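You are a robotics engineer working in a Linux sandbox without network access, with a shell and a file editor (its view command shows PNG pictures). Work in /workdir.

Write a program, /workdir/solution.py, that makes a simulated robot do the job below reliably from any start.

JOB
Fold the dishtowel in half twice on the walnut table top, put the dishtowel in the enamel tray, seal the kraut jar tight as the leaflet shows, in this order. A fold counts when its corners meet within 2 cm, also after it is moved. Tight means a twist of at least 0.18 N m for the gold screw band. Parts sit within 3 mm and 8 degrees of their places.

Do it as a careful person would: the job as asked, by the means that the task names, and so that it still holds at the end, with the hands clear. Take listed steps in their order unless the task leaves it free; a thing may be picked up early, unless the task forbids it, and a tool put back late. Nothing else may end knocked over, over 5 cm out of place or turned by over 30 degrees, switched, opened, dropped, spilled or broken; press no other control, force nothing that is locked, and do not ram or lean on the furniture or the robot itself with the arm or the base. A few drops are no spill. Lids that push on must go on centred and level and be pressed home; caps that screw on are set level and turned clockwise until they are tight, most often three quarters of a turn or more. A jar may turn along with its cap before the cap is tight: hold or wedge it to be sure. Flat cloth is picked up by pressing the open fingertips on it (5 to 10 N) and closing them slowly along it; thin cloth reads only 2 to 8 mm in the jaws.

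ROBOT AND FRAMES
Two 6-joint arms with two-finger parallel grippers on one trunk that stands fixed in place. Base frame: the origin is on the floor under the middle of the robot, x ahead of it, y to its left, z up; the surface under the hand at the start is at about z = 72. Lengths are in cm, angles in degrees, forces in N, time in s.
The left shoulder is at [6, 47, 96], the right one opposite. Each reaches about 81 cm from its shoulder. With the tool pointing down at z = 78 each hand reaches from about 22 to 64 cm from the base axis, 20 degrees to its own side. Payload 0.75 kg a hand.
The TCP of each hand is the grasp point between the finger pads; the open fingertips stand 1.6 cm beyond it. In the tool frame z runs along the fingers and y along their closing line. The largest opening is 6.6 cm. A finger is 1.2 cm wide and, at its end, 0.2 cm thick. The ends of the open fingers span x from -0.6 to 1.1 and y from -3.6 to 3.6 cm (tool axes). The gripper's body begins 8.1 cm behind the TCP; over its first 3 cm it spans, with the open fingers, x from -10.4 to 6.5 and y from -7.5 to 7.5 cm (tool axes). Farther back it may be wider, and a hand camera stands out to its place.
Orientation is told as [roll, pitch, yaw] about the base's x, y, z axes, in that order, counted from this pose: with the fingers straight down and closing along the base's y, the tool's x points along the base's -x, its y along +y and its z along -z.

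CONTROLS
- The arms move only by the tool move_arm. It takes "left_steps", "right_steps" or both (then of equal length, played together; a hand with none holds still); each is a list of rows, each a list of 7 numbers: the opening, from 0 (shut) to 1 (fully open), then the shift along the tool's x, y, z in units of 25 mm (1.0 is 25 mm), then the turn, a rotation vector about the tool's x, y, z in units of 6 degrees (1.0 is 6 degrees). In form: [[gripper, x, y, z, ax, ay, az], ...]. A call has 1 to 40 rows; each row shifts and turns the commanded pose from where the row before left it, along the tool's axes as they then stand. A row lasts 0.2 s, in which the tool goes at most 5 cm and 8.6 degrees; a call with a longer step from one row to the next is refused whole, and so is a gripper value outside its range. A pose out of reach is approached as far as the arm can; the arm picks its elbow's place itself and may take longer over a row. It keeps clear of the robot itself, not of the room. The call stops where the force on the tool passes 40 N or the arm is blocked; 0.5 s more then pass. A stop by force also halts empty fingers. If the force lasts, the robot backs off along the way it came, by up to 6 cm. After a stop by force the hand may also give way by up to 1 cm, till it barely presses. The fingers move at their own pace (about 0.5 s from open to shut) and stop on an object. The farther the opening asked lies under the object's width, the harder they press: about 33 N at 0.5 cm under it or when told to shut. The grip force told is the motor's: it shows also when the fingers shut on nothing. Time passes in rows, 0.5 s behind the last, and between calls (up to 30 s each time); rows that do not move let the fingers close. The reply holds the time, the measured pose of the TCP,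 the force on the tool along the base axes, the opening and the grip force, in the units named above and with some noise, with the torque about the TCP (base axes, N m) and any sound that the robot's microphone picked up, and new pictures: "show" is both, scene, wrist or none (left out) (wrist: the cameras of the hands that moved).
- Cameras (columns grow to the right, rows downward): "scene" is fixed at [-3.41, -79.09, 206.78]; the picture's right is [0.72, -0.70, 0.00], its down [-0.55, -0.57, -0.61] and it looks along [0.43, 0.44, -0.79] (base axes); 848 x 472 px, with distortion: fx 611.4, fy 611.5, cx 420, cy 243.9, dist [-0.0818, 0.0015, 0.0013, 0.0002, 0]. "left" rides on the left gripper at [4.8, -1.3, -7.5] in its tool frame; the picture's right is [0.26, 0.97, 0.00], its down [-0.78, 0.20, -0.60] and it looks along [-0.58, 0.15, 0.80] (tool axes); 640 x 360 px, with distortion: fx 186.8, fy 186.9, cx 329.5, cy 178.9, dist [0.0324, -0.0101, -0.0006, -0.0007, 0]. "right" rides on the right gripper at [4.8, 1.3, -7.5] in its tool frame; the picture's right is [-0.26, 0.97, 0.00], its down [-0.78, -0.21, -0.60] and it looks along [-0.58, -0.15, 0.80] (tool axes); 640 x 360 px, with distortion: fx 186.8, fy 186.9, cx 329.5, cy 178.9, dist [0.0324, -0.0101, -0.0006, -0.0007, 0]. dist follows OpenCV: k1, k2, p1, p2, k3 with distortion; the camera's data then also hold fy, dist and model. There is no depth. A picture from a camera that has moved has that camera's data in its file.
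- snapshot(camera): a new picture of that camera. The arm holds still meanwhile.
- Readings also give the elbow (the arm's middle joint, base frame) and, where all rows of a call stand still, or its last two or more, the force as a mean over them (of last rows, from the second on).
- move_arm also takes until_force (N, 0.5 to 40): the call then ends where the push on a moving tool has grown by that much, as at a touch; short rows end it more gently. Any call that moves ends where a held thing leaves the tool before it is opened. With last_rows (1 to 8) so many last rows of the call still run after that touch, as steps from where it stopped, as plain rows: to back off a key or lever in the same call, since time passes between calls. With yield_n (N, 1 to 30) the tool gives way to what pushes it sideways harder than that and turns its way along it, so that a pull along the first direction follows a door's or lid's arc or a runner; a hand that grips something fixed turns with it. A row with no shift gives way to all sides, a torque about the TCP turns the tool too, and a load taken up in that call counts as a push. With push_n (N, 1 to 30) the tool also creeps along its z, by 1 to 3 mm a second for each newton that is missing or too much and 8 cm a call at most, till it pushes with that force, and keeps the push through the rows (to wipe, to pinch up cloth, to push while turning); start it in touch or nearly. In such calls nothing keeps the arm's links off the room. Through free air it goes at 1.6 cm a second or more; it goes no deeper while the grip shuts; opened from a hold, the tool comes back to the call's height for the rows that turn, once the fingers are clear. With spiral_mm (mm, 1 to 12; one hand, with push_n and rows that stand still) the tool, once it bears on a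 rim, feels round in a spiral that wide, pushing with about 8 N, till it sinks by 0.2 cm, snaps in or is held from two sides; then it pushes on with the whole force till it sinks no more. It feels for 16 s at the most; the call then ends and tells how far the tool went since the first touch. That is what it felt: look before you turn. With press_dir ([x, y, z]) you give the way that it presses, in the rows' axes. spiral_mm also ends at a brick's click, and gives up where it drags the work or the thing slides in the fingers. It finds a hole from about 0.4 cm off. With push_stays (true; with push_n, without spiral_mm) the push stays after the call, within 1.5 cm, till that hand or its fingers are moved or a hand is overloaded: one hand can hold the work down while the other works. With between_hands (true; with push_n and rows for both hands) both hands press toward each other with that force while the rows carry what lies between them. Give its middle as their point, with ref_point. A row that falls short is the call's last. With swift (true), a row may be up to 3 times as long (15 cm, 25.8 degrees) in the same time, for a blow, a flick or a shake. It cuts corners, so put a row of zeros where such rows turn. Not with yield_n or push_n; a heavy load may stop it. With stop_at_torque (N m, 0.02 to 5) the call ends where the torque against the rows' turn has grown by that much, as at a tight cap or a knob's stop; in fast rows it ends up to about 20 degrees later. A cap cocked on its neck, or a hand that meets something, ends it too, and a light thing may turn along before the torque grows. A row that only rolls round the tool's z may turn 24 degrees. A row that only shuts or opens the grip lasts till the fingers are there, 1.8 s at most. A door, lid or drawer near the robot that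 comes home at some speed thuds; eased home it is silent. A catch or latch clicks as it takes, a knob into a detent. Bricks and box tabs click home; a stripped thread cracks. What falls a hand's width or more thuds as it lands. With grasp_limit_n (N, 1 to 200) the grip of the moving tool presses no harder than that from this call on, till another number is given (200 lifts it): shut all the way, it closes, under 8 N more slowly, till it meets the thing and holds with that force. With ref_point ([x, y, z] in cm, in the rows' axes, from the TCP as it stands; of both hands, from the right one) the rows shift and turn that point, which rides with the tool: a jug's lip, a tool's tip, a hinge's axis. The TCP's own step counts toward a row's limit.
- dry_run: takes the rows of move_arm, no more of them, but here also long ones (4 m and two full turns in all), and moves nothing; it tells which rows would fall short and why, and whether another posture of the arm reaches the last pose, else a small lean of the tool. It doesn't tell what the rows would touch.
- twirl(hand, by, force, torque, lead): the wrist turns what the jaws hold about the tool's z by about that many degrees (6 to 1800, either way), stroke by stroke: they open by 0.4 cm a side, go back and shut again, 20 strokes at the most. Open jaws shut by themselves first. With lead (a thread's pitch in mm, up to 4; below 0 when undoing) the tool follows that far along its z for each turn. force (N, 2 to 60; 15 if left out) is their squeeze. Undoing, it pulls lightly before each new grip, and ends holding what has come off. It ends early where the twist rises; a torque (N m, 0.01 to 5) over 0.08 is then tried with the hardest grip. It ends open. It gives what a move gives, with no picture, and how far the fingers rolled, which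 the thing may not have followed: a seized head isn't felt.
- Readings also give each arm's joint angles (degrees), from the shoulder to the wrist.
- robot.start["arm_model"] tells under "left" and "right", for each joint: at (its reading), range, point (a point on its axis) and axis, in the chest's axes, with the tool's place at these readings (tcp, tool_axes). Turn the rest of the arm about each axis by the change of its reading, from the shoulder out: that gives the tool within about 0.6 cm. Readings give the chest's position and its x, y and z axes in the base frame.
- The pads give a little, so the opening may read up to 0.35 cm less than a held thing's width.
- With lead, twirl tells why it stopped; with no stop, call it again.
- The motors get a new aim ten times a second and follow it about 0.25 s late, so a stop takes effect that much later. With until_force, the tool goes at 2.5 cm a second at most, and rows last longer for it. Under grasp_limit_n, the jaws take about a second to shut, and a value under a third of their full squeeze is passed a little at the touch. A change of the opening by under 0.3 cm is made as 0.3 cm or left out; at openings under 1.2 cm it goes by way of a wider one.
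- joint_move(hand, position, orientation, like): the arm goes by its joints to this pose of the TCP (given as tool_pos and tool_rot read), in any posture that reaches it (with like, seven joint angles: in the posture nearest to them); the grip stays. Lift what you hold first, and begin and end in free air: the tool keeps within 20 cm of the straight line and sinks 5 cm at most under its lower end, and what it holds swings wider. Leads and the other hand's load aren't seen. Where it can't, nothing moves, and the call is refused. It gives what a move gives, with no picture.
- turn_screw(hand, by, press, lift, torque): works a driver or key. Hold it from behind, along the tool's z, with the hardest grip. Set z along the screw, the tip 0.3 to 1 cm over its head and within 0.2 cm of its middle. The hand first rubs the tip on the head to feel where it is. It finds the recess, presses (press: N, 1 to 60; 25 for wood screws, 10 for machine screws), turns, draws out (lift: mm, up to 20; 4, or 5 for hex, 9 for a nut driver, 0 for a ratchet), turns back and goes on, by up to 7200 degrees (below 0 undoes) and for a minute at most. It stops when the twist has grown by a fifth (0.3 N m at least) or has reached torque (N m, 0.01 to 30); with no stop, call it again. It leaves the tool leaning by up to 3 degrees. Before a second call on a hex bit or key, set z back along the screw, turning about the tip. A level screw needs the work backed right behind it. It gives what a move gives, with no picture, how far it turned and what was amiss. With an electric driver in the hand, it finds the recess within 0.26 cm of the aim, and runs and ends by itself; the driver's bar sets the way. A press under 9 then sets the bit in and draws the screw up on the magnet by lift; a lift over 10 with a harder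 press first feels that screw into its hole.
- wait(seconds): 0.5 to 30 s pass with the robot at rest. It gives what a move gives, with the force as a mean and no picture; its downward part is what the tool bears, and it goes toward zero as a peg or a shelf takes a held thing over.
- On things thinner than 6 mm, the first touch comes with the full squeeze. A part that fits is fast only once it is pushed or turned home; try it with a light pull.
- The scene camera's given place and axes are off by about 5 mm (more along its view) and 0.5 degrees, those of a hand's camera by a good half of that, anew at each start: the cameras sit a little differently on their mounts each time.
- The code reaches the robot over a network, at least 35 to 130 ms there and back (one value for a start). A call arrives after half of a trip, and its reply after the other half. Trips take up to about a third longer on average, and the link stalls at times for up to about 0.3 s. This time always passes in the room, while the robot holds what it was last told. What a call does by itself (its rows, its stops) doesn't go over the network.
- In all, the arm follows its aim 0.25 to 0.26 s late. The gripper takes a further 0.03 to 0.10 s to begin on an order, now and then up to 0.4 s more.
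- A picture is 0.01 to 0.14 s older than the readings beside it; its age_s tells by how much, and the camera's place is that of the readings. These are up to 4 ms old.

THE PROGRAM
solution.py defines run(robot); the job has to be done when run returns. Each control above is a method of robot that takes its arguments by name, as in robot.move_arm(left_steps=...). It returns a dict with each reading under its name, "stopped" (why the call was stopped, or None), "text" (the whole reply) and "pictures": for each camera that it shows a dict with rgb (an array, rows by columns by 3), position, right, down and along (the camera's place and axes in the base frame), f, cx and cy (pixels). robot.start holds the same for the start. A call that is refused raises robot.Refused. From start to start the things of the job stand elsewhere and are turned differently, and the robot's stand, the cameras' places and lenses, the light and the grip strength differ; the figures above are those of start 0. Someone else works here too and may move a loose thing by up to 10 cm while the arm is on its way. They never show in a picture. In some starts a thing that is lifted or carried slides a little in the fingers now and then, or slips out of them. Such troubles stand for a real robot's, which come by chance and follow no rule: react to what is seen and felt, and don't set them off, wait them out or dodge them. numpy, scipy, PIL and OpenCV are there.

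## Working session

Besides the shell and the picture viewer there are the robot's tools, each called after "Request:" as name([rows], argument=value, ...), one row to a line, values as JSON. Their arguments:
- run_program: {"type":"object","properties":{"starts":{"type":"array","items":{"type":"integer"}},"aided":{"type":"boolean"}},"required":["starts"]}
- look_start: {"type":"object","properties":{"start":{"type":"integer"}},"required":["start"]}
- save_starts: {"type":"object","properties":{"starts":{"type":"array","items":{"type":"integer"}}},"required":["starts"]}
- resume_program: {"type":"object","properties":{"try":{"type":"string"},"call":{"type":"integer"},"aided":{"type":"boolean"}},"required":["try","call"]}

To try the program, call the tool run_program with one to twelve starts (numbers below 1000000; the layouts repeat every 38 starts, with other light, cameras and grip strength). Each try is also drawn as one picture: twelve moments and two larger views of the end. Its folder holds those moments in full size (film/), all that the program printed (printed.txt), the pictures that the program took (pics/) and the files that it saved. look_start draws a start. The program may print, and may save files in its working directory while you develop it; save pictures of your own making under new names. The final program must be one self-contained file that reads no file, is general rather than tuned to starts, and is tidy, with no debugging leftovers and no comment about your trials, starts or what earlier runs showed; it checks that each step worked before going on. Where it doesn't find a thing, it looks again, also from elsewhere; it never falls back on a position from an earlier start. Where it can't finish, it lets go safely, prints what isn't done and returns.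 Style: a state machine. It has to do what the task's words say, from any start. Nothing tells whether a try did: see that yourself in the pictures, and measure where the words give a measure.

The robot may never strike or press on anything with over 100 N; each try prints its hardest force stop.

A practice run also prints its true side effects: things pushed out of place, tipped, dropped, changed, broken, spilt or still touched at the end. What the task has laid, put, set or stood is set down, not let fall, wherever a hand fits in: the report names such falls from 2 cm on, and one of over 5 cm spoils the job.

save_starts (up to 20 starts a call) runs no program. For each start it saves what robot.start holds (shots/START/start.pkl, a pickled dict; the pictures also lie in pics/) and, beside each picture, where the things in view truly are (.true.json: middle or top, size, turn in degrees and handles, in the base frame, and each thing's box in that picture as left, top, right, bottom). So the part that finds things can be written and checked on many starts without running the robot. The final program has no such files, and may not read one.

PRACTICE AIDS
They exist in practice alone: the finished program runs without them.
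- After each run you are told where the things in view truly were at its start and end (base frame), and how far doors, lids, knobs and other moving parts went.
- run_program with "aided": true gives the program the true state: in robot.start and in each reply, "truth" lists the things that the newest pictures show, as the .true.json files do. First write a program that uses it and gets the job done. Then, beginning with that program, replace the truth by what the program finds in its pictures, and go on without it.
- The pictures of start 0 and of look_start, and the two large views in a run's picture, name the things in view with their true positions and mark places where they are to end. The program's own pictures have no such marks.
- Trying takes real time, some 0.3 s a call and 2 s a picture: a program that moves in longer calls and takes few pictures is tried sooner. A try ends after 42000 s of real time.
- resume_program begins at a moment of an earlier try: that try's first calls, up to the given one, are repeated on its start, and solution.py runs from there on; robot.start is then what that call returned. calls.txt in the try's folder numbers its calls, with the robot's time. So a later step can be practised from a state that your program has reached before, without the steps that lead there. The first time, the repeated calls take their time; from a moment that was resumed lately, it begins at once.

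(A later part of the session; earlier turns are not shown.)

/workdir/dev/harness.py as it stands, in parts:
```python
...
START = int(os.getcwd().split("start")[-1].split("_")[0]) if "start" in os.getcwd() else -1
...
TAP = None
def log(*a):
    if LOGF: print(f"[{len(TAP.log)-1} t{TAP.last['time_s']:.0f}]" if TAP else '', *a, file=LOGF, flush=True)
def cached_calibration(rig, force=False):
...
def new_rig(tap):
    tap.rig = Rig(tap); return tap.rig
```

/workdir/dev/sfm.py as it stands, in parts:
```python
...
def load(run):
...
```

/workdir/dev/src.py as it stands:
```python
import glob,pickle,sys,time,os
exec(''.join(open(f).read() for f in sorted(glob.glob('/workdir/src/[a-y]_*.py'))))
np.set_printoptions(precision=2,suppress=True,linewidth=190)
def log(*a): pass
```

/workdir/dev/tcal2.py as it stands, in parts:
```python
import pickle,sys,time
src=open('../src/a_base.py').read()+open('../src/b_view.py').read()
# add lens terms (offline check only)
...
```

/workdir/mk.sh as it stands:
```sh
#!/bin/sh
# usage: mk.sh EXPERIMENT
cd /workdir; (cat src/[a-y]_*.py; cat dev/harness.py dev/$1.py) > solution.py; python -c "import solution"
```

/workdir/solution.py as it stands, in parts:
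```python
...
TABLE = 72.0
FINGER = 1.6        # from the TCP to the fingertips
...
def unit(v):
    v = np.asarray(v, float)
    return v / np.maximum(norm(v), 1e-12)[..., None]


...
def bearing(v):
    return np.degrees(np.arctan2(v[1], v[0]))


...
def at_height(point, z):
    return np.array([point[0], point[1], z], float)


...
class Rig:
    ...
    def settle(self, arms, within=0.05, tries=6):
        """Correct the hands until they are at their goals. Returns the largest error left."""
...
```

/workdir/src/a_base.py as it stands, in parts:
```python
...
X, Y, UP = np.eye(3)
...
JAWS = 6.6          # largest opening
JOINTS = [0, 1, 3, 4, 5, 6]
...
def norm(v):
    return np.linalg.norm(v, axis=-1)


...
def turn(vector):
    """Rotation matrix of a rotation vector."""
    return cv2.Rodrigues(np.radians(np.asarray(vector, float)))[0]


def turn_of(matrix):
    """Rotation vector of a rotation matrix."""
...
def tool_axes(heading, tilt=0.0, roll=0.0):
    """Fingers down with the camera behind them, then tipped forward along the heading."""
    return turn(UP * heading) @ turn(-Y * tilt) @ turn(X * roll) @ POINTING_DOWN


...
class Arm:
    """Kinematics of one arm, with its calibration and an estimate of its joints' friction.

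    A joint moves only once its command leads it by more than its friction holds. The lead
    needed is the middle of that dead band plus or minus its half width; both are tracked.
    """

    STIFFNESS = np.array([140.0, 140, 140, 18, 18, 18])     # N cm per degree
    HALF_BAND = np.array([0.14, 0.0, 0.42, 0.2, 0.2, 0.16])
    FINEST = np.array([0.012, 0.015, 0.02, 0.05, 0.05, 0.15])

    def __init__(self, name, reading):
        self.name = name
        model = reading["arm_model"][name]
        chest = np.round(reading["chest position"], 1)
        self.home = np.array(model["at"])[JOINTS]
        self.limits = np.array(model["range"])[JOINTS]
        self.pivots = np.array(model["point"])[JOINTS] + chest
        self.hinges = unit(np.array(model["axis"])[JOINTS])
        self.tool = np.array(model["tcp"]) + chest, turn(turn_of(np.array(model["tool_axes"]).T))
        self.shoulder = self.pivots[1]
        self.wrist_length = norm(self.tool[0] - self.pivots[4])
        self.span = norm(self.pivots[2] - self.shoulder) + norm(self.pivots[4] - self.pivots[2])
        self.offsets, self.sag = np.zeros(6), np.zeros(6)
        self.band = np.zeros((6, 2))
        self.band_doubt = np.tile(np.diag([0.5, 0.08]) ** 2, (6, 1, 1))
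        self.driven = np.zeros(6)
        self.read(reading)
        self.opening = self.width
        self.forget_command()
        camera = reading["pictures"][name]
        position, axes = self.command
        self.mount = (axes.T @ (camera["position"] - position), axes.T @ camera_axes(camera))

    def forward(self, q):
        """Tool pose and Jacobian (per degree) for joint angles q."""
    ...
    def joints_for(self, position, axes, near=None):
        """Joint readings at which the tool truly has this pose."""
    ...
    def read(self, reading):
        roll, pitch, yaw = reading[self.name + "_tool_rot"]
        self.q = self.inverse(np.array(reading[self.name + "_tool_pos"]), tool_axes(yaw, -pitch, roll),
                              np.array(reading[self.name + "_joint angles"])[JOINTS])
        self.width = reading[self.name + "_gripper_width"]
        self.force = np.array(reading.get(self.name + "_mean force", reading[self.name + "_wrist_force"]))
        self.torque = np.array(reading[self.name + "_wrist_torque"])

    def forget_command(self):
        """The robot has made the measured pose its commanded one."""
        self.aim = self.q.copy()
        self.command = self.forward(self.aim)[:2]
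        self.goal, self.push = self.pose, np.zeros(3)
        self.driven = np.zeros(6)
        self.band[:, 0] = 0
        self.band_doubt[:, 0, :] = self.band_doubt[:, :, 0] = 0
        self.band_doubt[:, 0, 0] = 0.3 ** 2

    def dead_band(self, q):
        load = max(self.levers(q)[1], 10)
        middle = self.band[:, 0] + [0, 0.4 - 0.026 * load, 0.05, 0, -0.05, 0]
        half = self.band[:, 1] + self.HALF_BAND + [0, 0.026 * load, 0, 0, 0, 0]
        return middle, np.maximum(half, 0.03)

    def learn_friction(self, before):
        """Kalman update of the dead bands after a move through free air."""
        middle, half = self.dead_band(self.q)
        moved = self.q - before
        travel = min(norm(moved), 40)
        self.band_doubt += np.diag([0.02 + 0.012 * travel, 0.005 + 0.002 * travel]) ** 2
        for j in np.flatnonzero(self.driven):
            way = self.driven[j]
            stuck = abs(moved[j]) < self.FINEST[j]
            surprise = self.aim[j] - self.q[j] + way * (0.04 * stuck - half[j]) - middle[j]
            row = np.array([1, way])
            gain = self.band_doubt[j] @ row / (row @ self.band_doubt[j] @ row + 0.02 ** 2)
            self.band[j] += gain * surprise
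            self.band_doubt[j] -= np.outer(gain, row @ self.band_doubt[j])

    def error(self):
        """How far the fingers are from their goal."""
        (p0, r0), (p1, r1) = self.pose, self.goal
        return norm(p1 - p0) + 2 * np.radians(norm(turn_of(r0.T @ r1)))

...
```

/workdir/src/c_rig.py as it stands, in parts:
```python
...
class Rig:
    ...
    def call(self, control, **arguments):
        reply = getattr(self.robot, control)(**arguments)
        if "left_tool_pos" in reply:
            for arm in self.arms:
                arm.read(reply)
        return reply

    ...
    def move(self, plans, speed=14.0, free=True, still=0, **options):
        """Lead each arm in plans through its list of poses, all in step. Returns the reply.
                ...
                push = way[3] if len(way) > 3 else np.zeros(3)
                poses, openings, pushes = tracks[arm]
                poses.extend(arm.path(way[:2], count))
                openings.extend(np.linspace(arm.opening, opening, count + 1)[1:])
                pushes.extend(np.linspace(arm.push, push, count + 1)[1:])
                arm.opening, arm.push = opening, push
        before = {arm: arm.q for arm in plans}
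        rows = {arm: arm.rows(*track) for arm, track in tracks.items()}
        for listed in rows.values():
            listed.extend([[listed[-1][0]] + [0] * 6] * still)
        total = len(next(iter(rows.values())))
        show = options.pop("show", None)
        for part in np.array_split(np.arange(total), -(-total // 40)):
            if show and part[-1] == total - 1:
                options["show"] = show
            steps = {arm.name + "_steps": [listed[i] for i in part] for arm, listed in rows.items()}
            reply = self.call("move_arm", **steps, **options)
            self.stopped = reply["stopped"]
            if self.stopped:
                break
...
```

```bash
cd /workdir; python - <<'E'
import re
for s,sel in((3,None),(5,1)):
    for l in open(f'runs/010_start{s}/log.txt'):
        g=[[float(x) for x in m.split()] for m in re.findall(r'\[([^\]t]*)\]',l)]
        if len(g)<4: print(l.strip()); continue
        f=lambda v:' '.join(f'{int(round(x*100)):d}' for x in v)
        print('flip' if 'flip' in l else '',f([x for x in g[0] if x]),':',f(g[1]),'|',f([x for x in g[2] if x]),':',f(g[3]))
E
```

```text
  : 1 -1 -1 0 -9 1 |  : 0 7 -3 1 7 -1
  : 1 4 -11 0 -3 1 |  : 1 3 9 1 -2 1
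 10 : 1 5 -10 0 -15 0 | 5 : 1 2 15 1 -7 0
 20 : 1 7 -12 0 -25 0 | 10 : 0 7 10 2 3 0
 30 : 4 11 -19 1 -43 2 | 15 : 1 10 9 2 1 1
 40 : 5 13 -13 1 -50 3 | 20 : 2 8 19 2 -7 1
 50 : 10 20 24 1 -75 -3 | 25 : 1 9 20 3 1 0
 60 : 10 19 28 1 -77 -2 | 30 : 9 9 22 3 -1 -2
 70 : 12 18 34 1 -82 -1 | 35 : 14 7 29 3 -6 -7
 80 : 11 20 37 1 -77 -2 | 40 : 14 15 18 4 7 -8
 90 : 16 32 30 0 -32 5 | 45 : 19 13 22 4 4 -2
 80 : 23 36 39 -10 -45 15 | 40 : 20 13 25 4 2 -1
 70 : 23 37 40 -10 -47 15 | 35 : 22 11 31 4 -2 0
 60 : 23 39 34 -10 -44 15 | 30 : 22 11 35 4 -6 1
 50 : 23 43 24 -11 -38 16 | 25 : 25 17 26 -6 8 7
 40 : 23 48 14 -11 -33 16 | 20 : 24 19 23 -6 9 7
 30 : 25 40 23 -21 -44 12 | 15 : 21 20 24 -6 8 3
 20 : 25 44 -7 -21 -37 22 | 10 : 20 18 26 -6 7 2
 10 : 26 53 -39 -11 -15 19 | 5 : 19 19 26 -6 5 1
  : 24 51 -37 -11 -24 18 |  : 18 21 25 -6 5 0
 -10 : 24 54 -45 -11 -19 17 | -5 : 14 21 27 -6 2 5
 -20 : 24 56 -44 -10 -52 16 | -10 : 6 30 13 -5 17 -2
 -30 : 24 59 -49 -10 -51 16 | -15 : 2 30 16 -5 15 -6
 -40 : 24 58 -55 -10 -54 16 | -20 : 1 29 19 -5 13 -7
 -50 : 26 63 -71 -10 -43 18 | -25 : -6 28 30 -5 3 -14
 -50 10 : 26 59 -65 -10 -55 18 | -25 8 : -28 26 30 5 5 -20
 -50 20 : 26 61 -70 -10 -51 18 | -25 16 : -29 26 29 5 5 -21
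 -50 30 : 27 62 -72 -10 -50 19 | -25 24 : -30 32 18 6 20 -22
 -50 40 : 26 62 -69 -10 -53 18 | -25 32 : -34 32 19 17 19 -29
 -50 50 : 26 67 -75 -10 -43 18 | -25 40 : -32 32 19 28 17 -11
 -50 60 : 23 63 -78 -11 24 18 | -25 48 : -32 31 23 28 14 -10
 -50 70 : 23 65 -83 -11 27 18 | -25 56 : -29 28 30 38 9 -12
 -50 80 : 22 59 -75 -11 15 17 | -25 64 : -29 34 22 39 21 -11
 -50 90 : 22 67 -86 -11 28 17 | -25 72 : -29 32 26 61 17 -8
 -50 80 : 22 65 -80 -11 25 17 | -25 64 : -28 30 29 61 16 -8
 -50 70 : 23 64 -77 -11 22 18 | -25 56 : -28 31 30 61 15 -8
 -50 60 : 23 67 -81 -11 24 18 | -25 48 : -28 32 30 61 13 -8
 -50 50 : 23 68 -88 -11 29 18 | -25 40 : -29 33 28 61 14 -8
 -50 40 : 22 66 -80 -11 -7 16 | -25 32 : -29 33 28 61 14 -8
 -50 30 : 23 72 -88 -11 6 17 | -25 24 : -29 36 31 49 0 -15
 -50 20 : 23 68 -81 -11 -7 17 | -25 16 : -29 35 37 49 -5 -15
 -50 10 : 23 71 -86 -11 -5 17 | -25 8 : -29 39 31 50 6 -16
 -50 : 23 71 -86 -10 -35 15 | -25 : -32 35 44 49 -13 -19
 -50 -10 : 22 77 -95 -10 -23 15 | -25 -8 : -30 35 49 39 -17 -13
 -50 -20 : 25 73 -84 -10 -59 17 | -25 -16 : -32 40 43 39 -5 -15
 -50 -30 : 25 73 -84 -10 -60 17 | -25 -24 : -38 32 56 6 -17 -50
  : 2 4 -10 0 5 2 |  : -1 -4 7 0 -3 -1
  : 0 1 -8 10 -4 -4 |  : -2 -7 10 -1 -3 8
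 30 : 5 72 -81 1 40 -25 | 30 : -5 -9 30 -1 -31 7
 60 : 4 90 -81 2 33 -35 | 60 : -5 -10 31 10 -32 2
 90 : 5 116 -79 3 24 -36 | 90 : -2 -13 37 -10 -13 2
 94 : 5 128 -93 4 36 -36 | 100 : -2 -13 33 -10 -9 3
 98 : 4 129 -95 4 37 -27 | 110 : -2 -11 28 -10 -6 3
 102 : 4 132 -100 4 39 -26 | 120 : -1 -16 37 -13 -29 15
 106 : 3 132 -96 4 35 -27 | 130 : 1 -16 44 -14 -48 17
 110 : 2 133 -92 4 29 -28 | 140 : -3 -14 44 -3 -59 10
 114 : 2 134 -90 4 26 -29 | 150 : -2 -13 44 -13 -50 4
 118 : 1 135 -86 4 23 -30 | 160 : -1 -14 47 -13 -53 5
 122 : 0 138 -83 4 15 -31 | 170 : -1 -15 53 -13 -58 5
flip -28 : 0 139 -86 4 18 -30 | 20 : 4 -16 49 -12 -31 20
flip 122 : -4 143 -92 15 30 -38 | 170 : -1 -18 54 -11 -35 4
flip -28 : -1 142 -94 5 32 -32 | 20 : 3 -17 48 -12 -40 9
flip 122 : -6 151 -93 6 43 -36 | 170 : 2 -17 55 -26 -45 54
flip -28 : -5 149 -98 5 49 -35 | 20 : 3 -22 59 -15 -45 51
flip 122 : -1 167 -101 6 44 -32 | 170 : 4 -21 59 -26 -45 56
 126 : -1 167 -101 6 44 -32 | 180 : 5 -21 62 -26 -48 57
 130 : 0 169 -102 6 44 -31 | 190 : 6 -21 66 -26 -52 58
 134 : 1 171 -104 6 43 -30 | 200 : 3 -17 60 -23 -20 53
 138 : 0 172 -100 6 39 -31 | 210 : 3 -15 55 -23 -18 53
 142 : 3 176 -106 6 41 -28 | 220 : 4 -13 54 -23 -18 54
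 146 : 2 182 -111 7 49 -29 | 230 : 5 -1 56 -23 -22 55
```

```bash
cd /workdir; python - <<'E'
s=open('src/a_base.py').read()
a=s.index("        roll, pitch, yaw = reading[self.name"); b=s.index("        self.width = reading")
s=s[:a]+'''        """Take the joint angles, refined by the tool's pose, whose position has finer digits."""
        roll, pitch, yaw = reading[self.name + "_tool_rot"]
        q = np.array(reading[self.name + "_joint angles"])[JOINTS]
        position, axes, jacobian = self.forward(q)
        error = np.r_[reading[self.name + "_tool_pos"] - position, turn_of(tool_axes(yaw, -pitch, roll) @ axes.T)]
        weighted = jacobian.T * [25, 25, 25, 1, 1, 1]
        self.q = q + np.linalg.solve(weighted @ jacobian + np.eye(6), weighted @ error)
'''+s[b:]
open('src/a_base.py','w').write(s)
E
cd dev; cat > fr3.py <<'E'
exec(open('src.py').read())
f=lambda v,k=100:' '.join(f'{int(round(x*k)):d}' for x in v)
for s,n in((5,18),(3,24)):
    L=pickle.load(open(f'../runs/010_start{s}/log.pkl','rb')); A=[Arm(h,L[0][2]) for h in('left','right')]
    for a in A: a.read(L[1][2]); a.q0=a.q
    print([ (a.q.round(1),(L[1][3][k][0]-a.q).round(2)) for k,a in enumerate(A)])
    for i in range(1,n):
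        r=L[i][2]; o=''
        for k,a in enumerate(A): a.read(r); o+=f"{f([x for x in L[i][3][k][0]-L[1][3][k][0] if abs(x)>1e-6])} : {f(a.q-a.q0)} F {f(a.force,1)} | "
        print(r['time_s'],o)
E
python fr3.py
```

```text
[(array([41.7, 31.7, 79.1,  1.8, 68.9,  2.7]), array([-0.01,  0.5 , -0.72,  0.29, -0.  , -0.44])), (array([43.2, 30.9, 79.3, -1.8, 66.3,  4.1]), array([ 0.07, -1.35,  0.3 , -0.4 , -0.21,  0.42]))]
2.8  : 0 0 0 0 0 0 F -10 9 0 |  : 0 0 0 0 0 0 F 14 14 -1 | 
4.0  : 1 1 -4 4 -1 0 F -10 10 1 |  : -1 -4 6 0 -2 0 F 14 14 -1 | 
5.2  : 1 1 -7 8 -6 -1 F -9 9 1 |  : -3 -7 10 1 -2 3 F 12 13 -2 | 
6.3 30 : 4 68 -74 5 31 -29 F -11 10 0 | 30 : -5 -9 30 0 -31 3 F 12 12 -1 | 
7.5 60 : 4 86 -73 4 23 -33 F -7 6 2 | 60 : -5 -13 37 9 -39 1 F 8 8 -1 | 
8.7 90 : 5 117 -79 5 23 -33 F -8 8 1 | 90 : -4 -15 38 -6 -13 -1 F 2 2 -2 | 
9.9 94 : 5 122 -82 5 23 -33 F -8 7 1 | 100 : -3 -16 37 -5 -13 0 F 0 -1 -2 | 
11.0 98 : 3 122 -83 6 23 -29 F -7 6 1 | 110 : -3 -16 35 -5 -13 0 F 1 0 0 | 
12.2 102 : 3 125 -87 6 23 -29 F -7 6 1 | 120 : -3 -17 39 -6 -31 10 F 5 5 1 | 
13.4 106 : 3 126 -85 6 22 -29 F -1 1 4 | 130 : -2 -14 41 -6 -43 11 F 5 4 2 | 
14.6 110 : 2 129 -84 6 21 -30 F -1 0 4 | 140 : -3 -16 47 -2 -63 10 F 5 4 2 | 
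15.7 114 : 2 131 -84 6 20 -30 F -1 1 4 | 150 : -2 -15 47 -13 -53 7 F -1 -1 0 | 
16.9 118 : 0 132 -82 7 19 -31 F -1 0 3 | 160 : -1 -15 49 -13 -53 8 F 2 1 1 | 
18.1 122 : -1 137 -81 6 12 -32 F -4 3 3 | 170 : -1 -14 51 -13 -54 8 F 3 3 2 | 
19.2 -28 : 0 137 -82 7 12 -31 F 0 0 -3 | 20 : 3 -17 49 -11 -32 14 F 7 7 -2 | 
20.4 122 : -2 138 -84 11 21 -33 F -7 6 0 | 170 : -1 -19 55 -12 -35 7 F -3 -2 0 | 
21.6 -28 : -2 137 -85 6 22 -32 F 6 -5 -1 | 20 : 3 -20 53 -11 -44 4 F 10 10 -1 | 
[(array([41.8, 31. , 79.2,  1.8, 69.1, -0.9]), array([ 0.26,  0.64, -0.31,  0.48, -0.55, -0.16])), (array([41.7, 31. , 79. ,  1.3, 70.6,  4.7]), array([ 0.01,  0.62,  0.26, -0.33,  0.05, -0.  ]))]
2.8  : 0 0 0 0 0 0 F -11 9 1 |  : 0 0 0 0 0 0 F 2 3 4 | 
4.0  : 1 2 -5 0 -3 0 F -10 10 1 |  : 0 2 5 0 -2 0 F 0 0 4 | 
5.1  : 1 5 -13 0 -1 0 F -10 9 1 |  : 1 1 12 1 -7 0 F 0 0 3 | 
6.3 10 : 2 6 -13 -1 -12 1 F -8 7 2 | 5 : 1 2 15 1 -7 0 F -1 -1 3 | 
7.5 20 : 2 10 -17 -1 -20 1 F -4 4 2 | 10 : 1 4 15 1 -4 0 F -3 -3 2 | 
8.7 30 : 4 10 -15 0 -48 2 F 2 -1 4 | 15 : 3 8 13 -3 -5 2 F 0 0 2 | 
9.8 40 : 5 13 -13 0 -50 2 F 2 -1 4 | 20 : 5 8 20 -4 -8 3 F 2 2 2 | 
11.0 50 : 10 18 28 0 -79 -1 F -1 2 2 | 25 : 4 7 23 -4 -4 2 F 3 2 3 | 
12.2 60 : 11 19 29 0 -79 -1 F -1 1 2 | 30 : 11 8 24 -3 -4 1 F -1 -2 2 | 
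13.3 70 : 13 20 32 -1 -80 0 F -4 3 2 | 35 : 17 9 26 -5 -5 -1 F -2 -3 1 | 
14.5 80 : 12 19 39 -1 -79 0 F 2 -2 3 | 40 : 17 12 22 -4 3 -1 F -2 -3 1 | 
15.7 90 : 16 30 33 0 -35 3 F -6 7 1 | 45 : 23 13 23 -4 2 2 F -1 -2 1 | 
16.8 80 : 20 37 37 -3 -43 5 F -5 5 1 | 40 : 23 13 24 -4 2 2 F -1 -2 1 | 
18.0 70 : 22 38 37 -9 -43 12 F -4 3 1 | 35 : 25 11 30 -3 -1 3 F 1 0 2 | 
19.2 60 : 22 42 29 -9 -39 12 F -10 9 0 | 30 : 25 14 30 -3 0 3 F 1 0 2 | 
20.3 50 : 23 43 26 -10 -40 13 F -9 9 0 | 25 : 26 16 29 -7 3 4 F -4 -3 0 | 
21.5 40 : 23 46 18 -10 -38 13 F -11 10 -1 | 20 : 25 16 28 -7 3 4 F -4 -3 0 | 
22.7 30 : 24 45 16 -17 -37 9 F -8 8 0 | 15 : 21 17 28 -7 2 2 F -2 -1 0 | 
23.9 20 : 23 47 -12 -15 -32 14 F -11 11 -1 | 10 : 21 17 29 -7 2 2 F -2 -1 0 | 
25.0 10 : 26 50 -33 -10 -20 14 F -12 10 -1 | 5 : 19 18 29 -8 2 1 F -2 -1 1 | 
26.2  : 24 53 -41 -10 -20 14 F -9 8 0 |  : 19 19 28 -8 1 1 F -2 -1 0 | 
27.4 -10 : 24 54 -44 -10 -21 13 F -8 7 0 | -5 : 14 20 29 -8 0 4 F -1 -1 1 | 
28.5 -20 : 24 56 -44 -10 -52 13 F -4 3 1 | -10 : 6 23 27 -7 2 -6 F -1 0 1 | 
```

```bash
cd /workdir; cat > dev/x2.py <<'E'
def experiment(tap):
    rig=new_rig(tap); cached_calibration(rig); L,R=rig.arms
    base={L:np.array([42,14,88.]),R:np.array([42,-14,88.])}; ax={L:tool_axes(-40),R:tool_axes(40)}
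    rig.move({a:[(base[a],ax[a])] for a in rig.arms},still=2)
    q0={a:a.q.copy() for a in rig.arms}
    f=lambda v,k=100:' '.join(f'{int(round(x*k)):d}' for x in v)
    def show(tag): log(tag,*[f"{f(a.q-q0[a])} F {f(a.force,1)} T {f(a.torque)}|" for a in rig.arms])
    def rows(tag,r,n):
        for i in range(n): rig.call('move_arm',left_steps=r,right_steps=r); show(tag)
    z=[1.,0,0,0,0,0,0]; show('at')
    rows('zero',[z]*3,6)
    for i in range(3): rig.call('wait',seconds=3); show('wait')
    rows('tiny',[[1.,0,0,1e-3,0,0,0],[1.,0,0,-1e-3,0,0,0],z,z],8)
    rows('zero',[z]*3,3)
    rows('1mm',[[1.,0,0,.04,0,0,0],[1.,0,0,-.04,0,0,0],z,z],8)
    rows('1cm',[[1.,0,0,.4,0,0,0],[1.,0,0,-.4,0,0,0],z,z],6)
E
./mk.sh x2
```

```text
(no output)
```

Request:
run_program(starts=[5])

```text
start 5: the program ran to its end; ended at 54 s after 35 calls; force stops 0; side effects: none; picture: runs/011_start5/film.png
truly, at the start (base frame, cm): dishtowel middle [44.2, -0.2, 72.1], its own corners [[28.0, 20.0, 72.1], [29.8, -20.1, 72.1], [59.5, -19.8, 72.1], [57.7, 20.4, 72.1]], 100% lying open; walnut table top top [59.0, 2.0, 72.0], turned -90.0 degrees; kraut jar middle [52.9, 33.0, 77.7], turned -90.0 degrees; stoneware pickle weight middle [45.3, 54.7, 73.0], turned -55.0 degrees; orange jar gasket middle [56.5, 43.0, 74.4], turned -90.0 degrees; white airlock lid middle [66.5, 47.4, 73.0], turned -114.0 degrees; black rubber bung middle [51.9, 49.0, 72.9], turned -23.0 degrees; clear airlock chamber middle [37.5, 26.7, 74.5], turned 41.0 degrees; green airlock bell middle [72.1, 30.7, 73.5], turned 37.0 degrees; gold screw band middle [28.6, 36.0, 72.9], turned 167.0 degrees; red airlock cap middle [40.9, 24.5, 72.8], turned 122.0 degrees; airlock parts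 board middle [50.5, 43.0, 73.5], turned -90.0 degrees; kraut jar leaflet middle [75.6, -0.2, 85.3], turned -83.0 degrees
truly, at the end (base frame, cm): dishtowel middle [44.2, -0.2, 72.1], its own corners [[28.0, 20.0, 72.1], [29.8, -20.1, 72.1], [59.5, -19.8, 72.1], [57.7, 20.4, 72.1]], 100% lying open; walnut table top top [59.0, 2.0, 72.0], turned -90.0 degrees; enamel tray top [56.0, -38.0, 72.4], turned -95.0 degrees; kraut jar middle [52.9, 33.0, 77.7], turned -90.0 degrees; stoneware pickle weight middle [45.3, 54.7, 73.0], turned -55.0 degrees; orange jar gasket middle [56.5, 43.0, 74.4], turned -90.0 degrees; white airlock lid middle [66.5, 47.4, 73.0], turned -114.0 degrees; black rubber bung middle [51.9, 49.0, 72.9], turned -23.0 degrees; clear airlock chamber middle [37.5, 26.7, 74.5], turned 41.0 degrees; green airlock bell middle [72.1, 30.7, 73.5], turned 37.0 degrees; gold screw band middle [28.6, 36.0, 72.9], turned 167.0 degrees; red airlock cap middle [40.9, 24.5, 72.8], turned 122.0 degrees; enamel tray middle [56.0, -38.0, 73.2], turned -95.0 degrees; airlock parts board middle [50.5, 43.0, 73.5], turned -90.0 degrees; kraut jar leaflet middle [75.6, -0.2, 85.3], turned -83.0 degrees
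```

```bash
cd /workdir; cat runs/011_start5/log.txt
```

```text
[1 t3] at 0 0 0 0 0 0 F -10 9 0 T 25 16 -1| 0 0 0 0 0 0 F 13 13 -2 T -21 14 0|
[2 t4] zero 5 1 -9 0 -1 -3 F -10 10 0 T 20 10 -5| -5 -3 3 0 2 -7 F 13 12 -1 T -20 12 -1|
[3 t5] zero 5 2 -11 0 -7 -2 F -9 9 1 T 17 10 2| -8 -6 10 1 -3 -9 F 12 12 -1 T -21 16 -4|
[4 t6] zero 9 2 -17 -1 -7 0 F -8 8 1 T 22 8 -4| -9 -10 15 1 -6 -9 F 11 11 -2 T -25 12 -1|
[5 t8] zero 10 6 -21 0 -7 0 F -8 8 1 T 16 8 -3| -9 -13 20 0 -8 -10 F 10 10 -2 T -20 11 0|
[6 t9] zero 11 8 -28 0 -5 1 F -7 7 1 T 14 7 -3| -10 -17 22 0 -8 -10 F 10 10 -2 T -18 10 1|
[7 t10] zero 12 10 -29 0 -6 1 F -6 6 1 T 14 6 1| -10 -21 21 0 -5 -10 F 9 9 -2 T -16 12 0|
[8 t13] wait 15 16 -38 -1 -7 -2 F -6 5 1 T 9 7 1| -13 -31 28 1 -9 -6 F 8 8 -2 T -13 7 -1|
[9 t17] wait 15 19 -41 -1 -9 -3 F -4 4 1 T 11 7 0| -15 -42 32 -1 -9 -8 F 7 7 -2 T -13 10 -4|
[10 t20] wait 16 24 -45 0 -8 -2 F -4 4 1 T 4 3 0| -14 -49 36 0 -16 -7 F 6 6 -2 T -10 5 3|
[11 t22] tiny 15 26 -47 4 -7 -3 F -3 3 1 T 9 4 1| -16 -51 34 1 -15 -8 F 5 5 -2 T -10 2 -2|
[12 t23] tiny 16 28 -48 4 -8 -3 F -3 3 1 T 5 2 -4| -16 -54 34 1 -13 -8 F 5 5 -2 T -10 0 -1|
[13 t25] tiny 17 27 -45 3 -14 -2 F -3 3 1 T 7 3 0| -17 -58 35 0 -18 -9 F 5 5 -2 T -8 2 -2|
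[14 t26] tiny 19 29 -45 8 -15 -2 F -3 2 1 T 4 0 -3| -17 -61 36 0 -20 -8 F 5 5 -2 T -5 3 -4|
[15 t27] tiny 19 30 -45 8 -16 -2 F -3 2 1 T 5 -3 2| -17 -63 35 0 -19 -8 F 4 4 -2 T -6 1 1|
[16 t29] tiny 19 31 -45 8 -17 -2 F -2 3 1 T 7 2 0| -20 -63 36 9 -18 -12 F 4 4 -2 T -6 3 4|
[17 t30] tiny 19 33 -45 9 -18 -2 F -2 2 1 T 4 -1 5| -20 -67 38 9 -19 -12 F 4 4 -2 T -6 -1 1|
[18 t32] tiny 20 35 -46 9 -17 -2 F -2 2 1 T 6 -1 -2| -20 -70 39 8 -21 -12 F 4 4 -2 T -5 2 2|
[19 t33] zero 20 37 -47 9 -14 -2 F -2 2 1 T 6 4 -1| -20 -72 37 9 -19 -11 F 4 4 -2 T -3 2 -2|
[20 t34] zero 20 37 -47 9 -14 -2 F -2 2 1 T 4 2 -2| -20 -74 37 9 -18 -11 F 4 4 -2 T -2 5 -1|
[21 t35] zero 17 37 -45 8 -14 -3 F -2 2 1 T 5 -3 3| -20 -77 39 9 -19 -11 F 4 4 -2 T -6 3 -4|
[22 t36] 1mm 17 38 -45 8 -15 -3 F -3 3 1 T 1 -10 3| -19 -79 39 9 -21 -11 F 4 3 -1 T -11 2 -2|
[23 t38] 1mm 17 39 -47 8 -15 -3 F -8 7 -1 T -12 -21 1| -20 -80 37 8 -21 -12 F 3 2 -2 T -2 -5 1|
[24 t39] 1mm 16 40 -51 7 -15 -14 F -5 4 0 T -8 -9 4| -20 -82 36 8 -19 -12 F 2 2 -2 T 3 -3 1|
[25 t40] 1mm 14 41 -53 8 -16 -15 F -6 4 0 T -4 -10 0| -19 -83 35 8 -19 -11 F 2 1 -2 T 4 -6 2|
[26 t42] 1mm 13 47 -63 8 -12 -15 F -5 4 0 T -8 -10 3| -17 -88 39 9 -22 -10 F 3 2 -1 T -5 1 0|
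[27 t43] 1mm 12 49 -67 8 -9 -16 F -5 4 1 T -9 -7 1| -16 -88 33 9 -17 -10 F -4 -5 -4 T 15 -16 2|
[28 t45] 1mm 11 49 -68 7 -9 -16 F -6 5 -1 T -17 -27 2| -16 -90 31 8 -16 -9 F 1 1 -1 T 2 -6 2|
[29 t46] 1mm 11 50 -70 8 -10 -16 F -5 5 0 T -20 -27 1| -15 -93 32 8 -18 -9 F 0 0 -2 T 12 -15 -1|
[30 t47] 1cm 12 55 -70 10 -16 -21 F -4 4 0 T -22 -25 2| -15 -92 32 7 -39 -8 F 7 6 -1 T 22 -23 3|
[31 t49] 1cm 12 59 -68 10 -15 -21 F -1 1 0 T -23 -27 3| -15 -90 40 7 -46 -8 F 5 4 -2 T 19 -23 6|
[32 t50] 1cm 11 63 -67 9 -28 -22 F -3 2 0 T -20 -29 -1| -14 -90 40 8 -36 -8 F -1 -1 -2 T 18 -25 -2|
[33 t52] 1cm 11 62 -48 10 -37 -22 F -2 2 0 T -24 -29 1| -14 -92 39 7 -39 -8 F 0 0 -2 T 15 -24 1|
[34 t53] 1cm 10 65 -52 9 -31 -22 F -4 3 0 T -21 -26 3| -14 -96 41 8 -35 -8 F -1 0 -2 T 22 -23 1|
[35 t54] 1cm 10 66 -62 9 -18 -22 F -10 8 -1 T -18 -25 1| -13 -100 44 8 -36 -8 F 1 0 -2 T 20 -23 -1|
```

```bash
cd /workdir
python - <<'E'
s=open('src/a_base.py').read()
s=s.replace('''    STIFFNESS = np.array([140.0, 140, 140, 18, 18, 18])     # N cm per degree
    HALF_BAND = np.array([0.14, 0.0, 0.42, 0.2, 0.2, 0.16])
    FINEST = np.array([0.012, 0.015, 0.02, 0.05, 0.05, 0.15])
''','''    STIFFNESS = np.array([300.0, 300, 300, 60, 60, 60])     # N cm per degree
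    HALF_BAND = np.array([0.16, 0.0, 0.45, 0.18, 0.25, 0.16])
    FINE_GAIN = np.array([4.0, 22, 6, 2, 2.5, 1.5])         # lead per degree still to go
''')
s=s.replace("np.diag([0.5, 0.08]) ** 2","np.diag([0.5, 0.04]) ** 2")
s=s.replace("        self.driven = np.zeros(6)\n        self.read","        self.read")
s=s.replace("        self.driven = np.zeros(6)\n        self.band[:, 0] = 0","        self.band[:, 0] = 0")
a=s.index("    def learn_friction"); b=s.index("    def error(")
s=s[:a]+'''    def learn_friction(self, before):
        """Kalman update of the dead bands after a move through free air."""
        middle, half = self.dead_band(self.q)
        travel = min(norm(self.q - before), 40)
        self.band_doubt += np.diag([0.04 + 0.008 * travel, 0.001 * travel]) ** 2
        for j in np.flatnonzero(np.abs(self.stroke) > 0.25):
            row = np.array([1, np.sign(self.stroke[j])])
            surprise = self.farthest[j] - self.q[j] - row[1] * half[j] - middle[j]
            gain = self.band_doubt[j] @ row / (row @ self.band_doubt[j] @ row + 0.08 ** 2)
            self.band[j] += gain * surprise
            self.band_doubt[j] -= np.outer(gain, row @ self.band_doubt[j])
        self.band[:, 0] += 0.5 * (np.abs(self.stroke) <= 0.25) * np.clip(self.wanted - self.q, -0.15, 0.15)

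'''+s[b:]
a=s.index("    def rows(")
s=s[:a]+'''    def row_toward(self, aim, opening):
        """The longest allowed row toward these joint angles."""
        self.aim = aim
        position, axes, _ = self.forward(aim)
        shift = self.command[1].T @ (position - self.command[0])
        spin = turn_of(self.command[1].T @ axes)
        share = 1 / max(1, norm(shift) / 4.9, norm(spin) / 8.5)
        self.arrived = share == 1
        self.command = self.command[0] + self.command[1] @ shift * share, self.command[1] @ turn(spin * share)
        return [float(np.clip(opening / JAWS, 0, 1)), *(shift * share / 2.5).tolist(), *(spin * share / 6).tolist()]

    def rows(self, poses, openings, pushes):
        """Rows that lead each joint by its friction, and by what makes the tool push as asked."""
        rows, q = [], self.q
        self.wanted, self.stroke = self.q, np.zeros(6)
        for pose, opening, push in zip(poses, openings, pushes):
            q = self.joints_for(*pose, q)
            step = q - self.wanted
            self.stroke = np.where(step * self.stroke < -1e-4, 0, self.stroke) + step
            self.wanted = q
            middle, half = self.dead_band(q)
            lead = middle + half * np.tanh(self.FINE_GAIN * self.stroke / half)
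            lead += np.degrees(self.forward(q)[2][:3].T @ push) / self.STIFFNESS
            rows.append(self.row_toward(q + lead, opening))
        while not self.arrived:
            rows.append(self.row_toward(self.aim, self.opening))
        self.farthest = self.aim
        return rows

    def resting_row(self):
        """A row that takes the lead off the joints, which would else creep on."""
        return self.row_toward(self.wanted + self.dead_band(self.wanted)[0], self.opening)
'''
open('src/a_base.py','w').write(s)
s=open('src/c_rig.py').read()
s=s.replace('''        for listed in rows.values():
            listed.extend([[listed[-1][0]] + [0] * 6] * still)
        total = len(next(iter(rows.values())))
''','''        total = max(map(len, rows.values())) + still
        for arm, listed in rows.items():
            listed.extend([[listed[-1][0]] + [0] * 6] * (total - len(listed)))
            if free and still:
                listed.append(arm.resting_row())
        total += bool(free and still)
''')
open('src/c_rig.py','w').write(s)
E
cat > dev/x1.py <<'E'
def experiment(tap):
    rig=new_rig(tap); cached_calibration(rig); rng=np.random.default_rng(0); L,R=rig.arms
    def err(a): return np.r_[(a.pose[0]-a.goal[0])*10, turn_of(a.pose[1]@a.goal[1].T)]
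    base={L:np.array([42,14,88.]),R:np.array([42,-14,88.])}; ax={L:tool_axes(-40),R:tool_axes(40)}; E=[]
    for i,s in enumerate([0,3,3,3,1,1,1,.3,.3,.1]):
        rig.move({a:[(base[a]+rng.uniform(-s,s,3),ax[a])] for a in rig.arms},still=1,speed=7); e=[[err(a) for a in rig.arms]]
        for k in range(4):
            rig.move({a:[a.goal] for a in rig.arms},still=1); e.append([err(a) for a in rig.arms])
        e=np.array(e); log(s,norm(e[...,:3]).T.ravel()); E.append(e)
        rig.move({a:[(a.goal[0]-UP*.4,a.goal[1])] for a in rig.arms},still=1,speed=2); log('    down',err(L),err(R))
    log(np.sqrt((np.array(E)**2).mean((0,2)))); log(L.band.T,R.band.T)
E
./mk.sh x1
```

```text
(no output)
```

Request:
run_program(starts=[5,3])

```text
start 5: the program ran to its end; ended at 81 s after 60 calls; force stops 0; side effects: none; picture: runs/012_start5/film.png
truly, at the start (base frame, cm): dishtowel middle [44.2, -0.2, 72.1], its own corners [[28.0, 20.0, 72.1], [29.8, -20.1, 72.1], [59.5, -19.8, 72.1], [57.7, 20.4, 72.1]], 100% lying open; walnut table top top [59.0, 2.0, 72.0], turned -90.0 degrees; kraut jar middle [52.9, 33.0, 77.7], turned -90.0 degrees; stoneware pickle weight middle [45.3, 54.7, 73.0], turned -55.0 degrees; orange jar gasket middle [56.5, 43.0, 74.4], turned -90.0 degrees; white airlock lid middle [66.5, 47.4, 73.0], turned -114.0 degrees; black rubber bung middle [51.9, 49.0, 72.9], turned -23.0 degrees; clear airlock chamber middle [37.5, 26.7, 74.5], turned 41.0 degrees; green airlock bell middle [72.1, 30.7, 73.5], turned 37.0 degrees; gold screw band middle [28.6, 36.0, 72.9], turned 167.0 degrees; red airlock cap middle [40.9, 24.5, 72.8], turned 122.0 degrees; airlock parts board middle [50.5, 43.0, 73.5], turned -90.0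 degrees; kraut jar leaflet middle [75.6, -0.2, 85.3], turned -83.0 degrees
truly, at the end (base frame, cm): dishtowel middle [44.2, -0.2, 72.1], its own corners [[28.0, 20.0, 72.1], [29.8, -20.1, 72.1], [59.5, -19.8, 72.1], [57.7, 20.4, 72.1]], 100% lying open; walnut table top top [59.0, 2.0, 72.0], turned -90.0 degrees; enamel tray top [56.0, -38.0, 72.4], turned -95.0 degrees; kraut jar middle [52.9, 33.0, 77.7], turned -90.0 degrees; stoneware pickle weight middle [45.3, 54.7, 73.0], turned -55.0 degrees; orange jar gasket middle [56.5, 43.0, 74.4], turned -90.0 degrees; white airlock lid middle [66.5, 47.4, 73.0], turned -114.0 degrees; black rubber bung middle [51.9, 49.0, 72.9], turned -23.0 degrees; clear airlock chamber middle [37.5, 26.7, 74.5], turned 41.0 degrees; green airlock bell middle [72.1, 30.7, 73.5], turned 37.0 degrees; gold screw band middle [28.6, 36.0, 72.9], turned 167.0 degrees; red airlock cap middle [40.9, 24.5, 72.8], turned 122.0 degrees; enamel tray middle [56.0, -38.0, 73.2], turned -95.0 degrees; airlock parts board middle [50.5, 43.0, 73.5], turned -90.0 degrees; kraut jar leaflet middle [75.6, -0.2, 85.3], turned -83.0 degrees

start 3: the program ran to its end; ended at 80 s after 60 calls; force stops 0; side effects: none; picture: runs/012_start3/film.png
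truly, at the start (base frame, cm): dishtowel middle [45.9, -0.1, 72.1], its own corners [[30.7, 20.8, 72.1], [30.7, -19.4, 72.1], [60.5, -20.4, 72.1], [60.4, 19.9, 72.1]], 100% lying open; walnut table top top [59.0, 2.0, 72.0], turned -90.0 degrees; enamel tray top [50.7, -34.0, 72.4], turned -96.0 degrees; kraut jar middle [51.0, 30.5, 77.7], turned 166.0 degrees; stoneware pickle weight middle [61.9, 26.5, 73.0], turned 3.0 degrees; orange jar gasket middle [57.7, 45.5, 74.4], turned -96.0 degrees; white airlock lid middle [37.8, 30.6, 73.0], turned 128.0 degrees; black rubber bung middle [65.6, 43.7, 72.9], turned 84.0 degrees; clear airlock chamber middle [51.9, 51.9, 74.5], turned 129.0 degrees; green airlock bell middle [69.7, 31.0, 73.5], turned -70.0 degrees; gold screw band middle [33.9, 46.8, 72.9], turned -153.0 degrees; red airlock cap middle [29.0, 31.0, 72.8], turned -39.0 degrees; airlock parts board middle [51.7, 46.2, 73.5], turned -96.0 degrees; enamel tray middle [50.7, -34.0, 73.2], turned -96.0 degrees
truly, at the end (base frame, cm): dishtowel middle [45.9, -0.1, 72.1], its own corners [[30.7, 20.8, 72.1], [30.7, -19.4, 72.1], [60.5, -20.4, 72.1], [60.4, 19.9, 72.1]], 100% lying open; walnut table top top [59.0, 2.0, 72.0], turned -90.0 degrees; enamel tray top [50.7, -34.0, 72.4], turned -96.0 degrees; kraut jar middle [51.0, 30.5, 77.7], turned 166.0 degrees; stoneware pickle weight middle [61.9, 26.5, 73.0], turned 3.0 degrees; orange jar gasket middle [57.7, 45.5, 74.4], turned -96.0 degrees; white airlock lid middle [37.8, 30.6, 73.0], turned 128.0 degrees; black rubber bung middle [65.6, 43.7, 72.9], turned 84.0 degrees; clear airlock chamber middle [51.9, 51.9, 74.5], turned 129.0 degrees; green airlock bell middle [69.7, 31.0, 73.5],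 turned -70.0 degrees; gold screw band middle [33.9, 46.8, 72.9], turned -153.0 degrees; red airlock cap middle [29.0, 31.0, 72.8], turned -39.0 degrees; enamel tray middle [50.7, -34.0, 73.2], turned -96.0 degrees; kraut jar leaflet middle [77.6, 4.2, 85.3], turned -92.0 degrees; airlock parts board middle [51.7, 46.2, 73.5], turned -96.0 degrees
```

```bash
cd /workdir; cat runs/012_start5/log.txt; tail -8 runs/012_start3/log.txt
```

```text
[5 t10] 0 [1.29 1.12 0.92 0.44 0.97 5.59 2.31 0.89 0.8  1.15]
[6 t11]     down [-0.75  0.72 -2.41  0.17  0.19  0.13] [ 0.22  0.33  0.75  0.17 -0.07  0.05]
[11 t17] 3 [1.07 2.2  0.61 0.6  0.32 1.64 0.48 0.98 0.48 0.32]
[12 t19]     down [-1.22  0.14  0.32 -0.06  0.09  0.03] [ 0.44  1.18  0.82  0.06 -0.09 -0.03]
[17 t26] 3 [2.16 1.32 0.84 1.33 1.43 0.51 1.28 0.78 0.37 1.52]
[18 t27]     down [ 0.29  0.04 -1.97  0.03  0.04 -0.07] [-0.12  0.69  1.67  0.18 -0.05  0.1 ]
[23 t34] 3 [2.03 2.12 0.7  0.41 0.8  1.14 1.23 1.18 2.29 1.14]
[24 t35]     down [-2.05  0.81 -3.6   0.21  0.49  0.16] [ 0.84 -0.   -0.74 -0.05 -0.16 -0.14]
[29 t42] 1 [3.35 1.28 2.19 0.36 1.05 1.54 1.2  0.65 0.69 0.52]
[30 t43]     down [-0.45  0.99 -2.06  0.24  0.11 -0.01] [-0.69 -0.07 -2.1  -0.14  0.27  0.13]
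[35 t49] 1 [0.46 0.82 0.67 0.59 0.41 2.96 0.96 1.58 1.01 0.76]
[36 t50]     down [-0.52  0.53 -1.95  0.21  0.26 -0.01] [-0.88 -0.19 -1.59 -0.1   0.11 -0.11]
[41 t57] 1 [0.38 1.92 1.8  1.14 1.79 1.73 0.7  0.94 0.23 0.32]
[42 t58]     down [ 0.27 -0.71  0.36 -0.    0.13  0.04] [-1.22 -0.45  0.52  0.15  0.08  0.25]
[47 t64] 0.3 [3.06 0.49 0.76 1.89 0.31 1.32 1.05 1.15 1.39 0.58]
[48 t66]     down [-0.76  0.98 -0.86  0.12  0.01  0.09] [ 0.64 -0.04 -0.5  -0.22 -0.04  0.06]
[53 t72] 0.3 [0.32 0.92 0.46 0.62 0.67 0.88 1.38 0.97 0.82 0.64]
[54 t73]     down [ 0.68 -0.25 -1.29  0.08  0.11 -0.11] [-1.78 -0.59 -1.88 -0.14  0.47 -0.06]
[59 t79] 0.1 [0.53 1.43 1.34 0.66 0.54 1.92 1.21 1.52 2.   2.8 ]
[60 t81]     down [ 0.52 -0.42 -0.14 -0.02 -0.16  0.  ] [-1.01  0.33  0.02 -0.05  0.12  0.06]
[60 t81] [[0.76 0.95 1.72 0.24 0.18 0.1 ]
 [0.69 0.78 0.89 0.14 0.15 0.13]
 [0.63 0.65 0.68 0.15 0.11 0.1 ]
 [0.5  0.65 0.69 0.14 0.13 0.09]
 [0.41 0.6  0.81 0.12 0.11 0.13]]
[60 t81] [[-0.1  -0.1   0.45  0.32 -0.3  -0.35]
 [ 0.01 -0.05  0.03  0.    0.02  0.01]] [[-0.01  0.72 -0.43 -0.33  0.19  0.26]
 [-0.   -0.    0.07  0.02 -0.03  0.02]]
[60 t80] [[0.67 0.87 1.85 0.24 0.21 0.14]
 [0.52 0.53 1.33 0.11 0.13 0.13]
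 [0.46 0.46 0.81 0.1  0.12 0.13]
 [0.37 0.47 0.78 0.1  0.07 0.12]
 [0.46 0.43 0.75 0.11 0.11 0.1 ]]
[60 t80] [[ 0.04  0.42 -0.37  0.61  0.09 -0.18]
 [ 0.   -0.02 -0.07  0.01 -0.01  0.03]] [[ 0.15  0.74 -0.3  -0.56  0.02  0.32]
 [ 0.01 -0.1   0.01  0.01 -0.06  0.01]]
```

```bash
cd /workdir; cat > dev/cl.py <<'E'
def corners(): return np.array(TAP.T['dishtowel']['own_corners'])
def cl(tag,rig): log(tag,' '.join(f"{a.name[0]}{a.pose[0].round(1)} w{a.width} Fz{a.force[2]:.0f}" for a in rig.arms),'|',corners().tolist(),TAP.T['dishtowel']['top_z'])
def tip_pose(tip,axes): return tip-FINGER*axes[:,2],axes
def pinch(rig,jobs,w0,F,t=0.,share=.5,base=.2,n=8,tmax=20):
    """jobs: arm -> (anchor xy, unit direction from the anchor to the other finger, heading)"""
    def way(a,w,lift=0.,push=0.):
        p,d,h=jobs[a]; R=tool_axes(h); th=np.degrees(np.arcsin(min(t/max(w,1e-3),np.sin(np.radians(tmax)))))
        R=turn(np.cross(UP,d)*th)@R
        mid=at_height(p,TABLE+base+lift)+d*(share*(w0-w)+w/2)-UP*w/2*np.sin(np.radians(th))
        return (*tip_pose(mid,R),w,-UP*push)
    rig.move({a:[(at_height(way(a,w0)[0],max(80,min(a.goal[0][2],90))),way(a,w0)[1],w0),way(a,w0,.8)] for a in jobs},still=1)
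    rig.settle(list(jobs),.15,2)
    rig.move({a:[way(a,w0),way(a,w0,0,F)] for a in jobs},speed=4,free=False,still=1); cl('press',rig)
    rig.move({a:[way(a,w,0,F) for w in np.linspace(w0,0,n+1)[1:]] for a in jobs},free=False,still=3,show='wrist'); cl('pinch',rig)
    rig.move({a:[way(a,0),way(a,0,2.5)] for a in jobs},speed=6,free=False,show='both'); cl('lift',rig)
    return min(a.width for a in jobs)>.1
def release(rig,arms,w=3.,up=14):
    rig.move({a:[(*a.goal,w/2),(*a.goal,w)] for a in arms},still=1,free=False)
    rig.move({a:[(a.goal[0]+UP*3,a.goal[1]),(a.goal[0]+UP*up,a.goal[1],JAWS)] for a in arms},speed=10,show='both')
def spread():
    C=corners(); return np.round([norm((C[i]-C[j])[:2]) for i in range(4) for j in range(i)],1)
E
cat > dev/x3.py <<'E'
def experiment(tap):
    rig=new_rig(tap); cached_calibration(rig); L,R=rig.arms; rig.call('snapshot',camera='scene')
    C=corners(); C=C[np.argsort(-C[:,1])]; l=C[:2][np.argsort(C[:2,0])]; r=C[2:][np.argsort(C[2:,0])]
    v=unit((l-r).mean(0)*[1,1,0]); u=np.cross(v,UP); hd=bearing(u); H={L:hd-90,R:hd+90}; A={a:tool_axes(H[a]) for a in H}
    kind,w0,F,par={3:('B',4,8,3),4:('B',5.5,8,5),5:('B',3,8,3),14:('B',4,13,6),6:('C',3,8,(2.,.5)),8:('C',4,8,(3.,.5)),10:('C',3,8,(2.,0)),13:('C',2.2,8,(1.3,0))}[START]
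    cl('start',rig)
    if kind=='B':
        M={L:l.mean(0)-v*par,R:r.mean(0)+v*par}
        if not pinch(rig,{a:(M[a]-u*w0/2,u,H[a]) for a in M},w0,F): return
        go=lambda pts,**k: rig.move({a:[tip_pose(at_height(M[a]+u*x,TABLE+z),A[a]) for x,z in pts] for a in M},**k)
        go([(0,10),(5,16)],speed=10,show='scene'); cl('high',rig)
        go([(1,12),(-11,2.5),(-12.5,.6)],speed=8,show='both'); cl('laid',rig)
    else:
        ins,share=par; M={L:l[0]-v*6,R:r[0]+v*6}
        if not pinch(rig,{a:(M[a]+u*ins,-u,H[a]) for a in M},w0,F,t=.15,share=share): return
        go=lambda pts,**k: rig.move({a:[tip_pose(at_height(M[a]+u*x,TABLE+z),A[a]) for x,z in pts] for a in M},**k)
        go([(6,15),(8,27),(3,31)],speed=12,still=2,show='scene'); cl('high',rig)
        go([(7,27),(20,14)],speed=8,show='both'); cl('half',rig)
        C=corners(); far=C[np.argsort(C[:,2])[:2]]; xe=((far-M[L])@u).mean()
        go([(xe+9,10),(xe+2,3),(xe+.7,.8)],speed=8,show='both'); cl('laid',rig)
    release(rig,rig.arms); cl('end',rig); log(spread())
E
cat > mk.sh <<'E'
#!/bin/sh
# usage: mk.sh DEVFILE...
cd /workdir; (cat src/[a-y]_*.py; cat dev/harness.py; for f in "$@"; do cat dev/$f.py; done) > solution.py; python -c "import solution"
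E
./mk.sh cl x3
```

```text
(no output)
```

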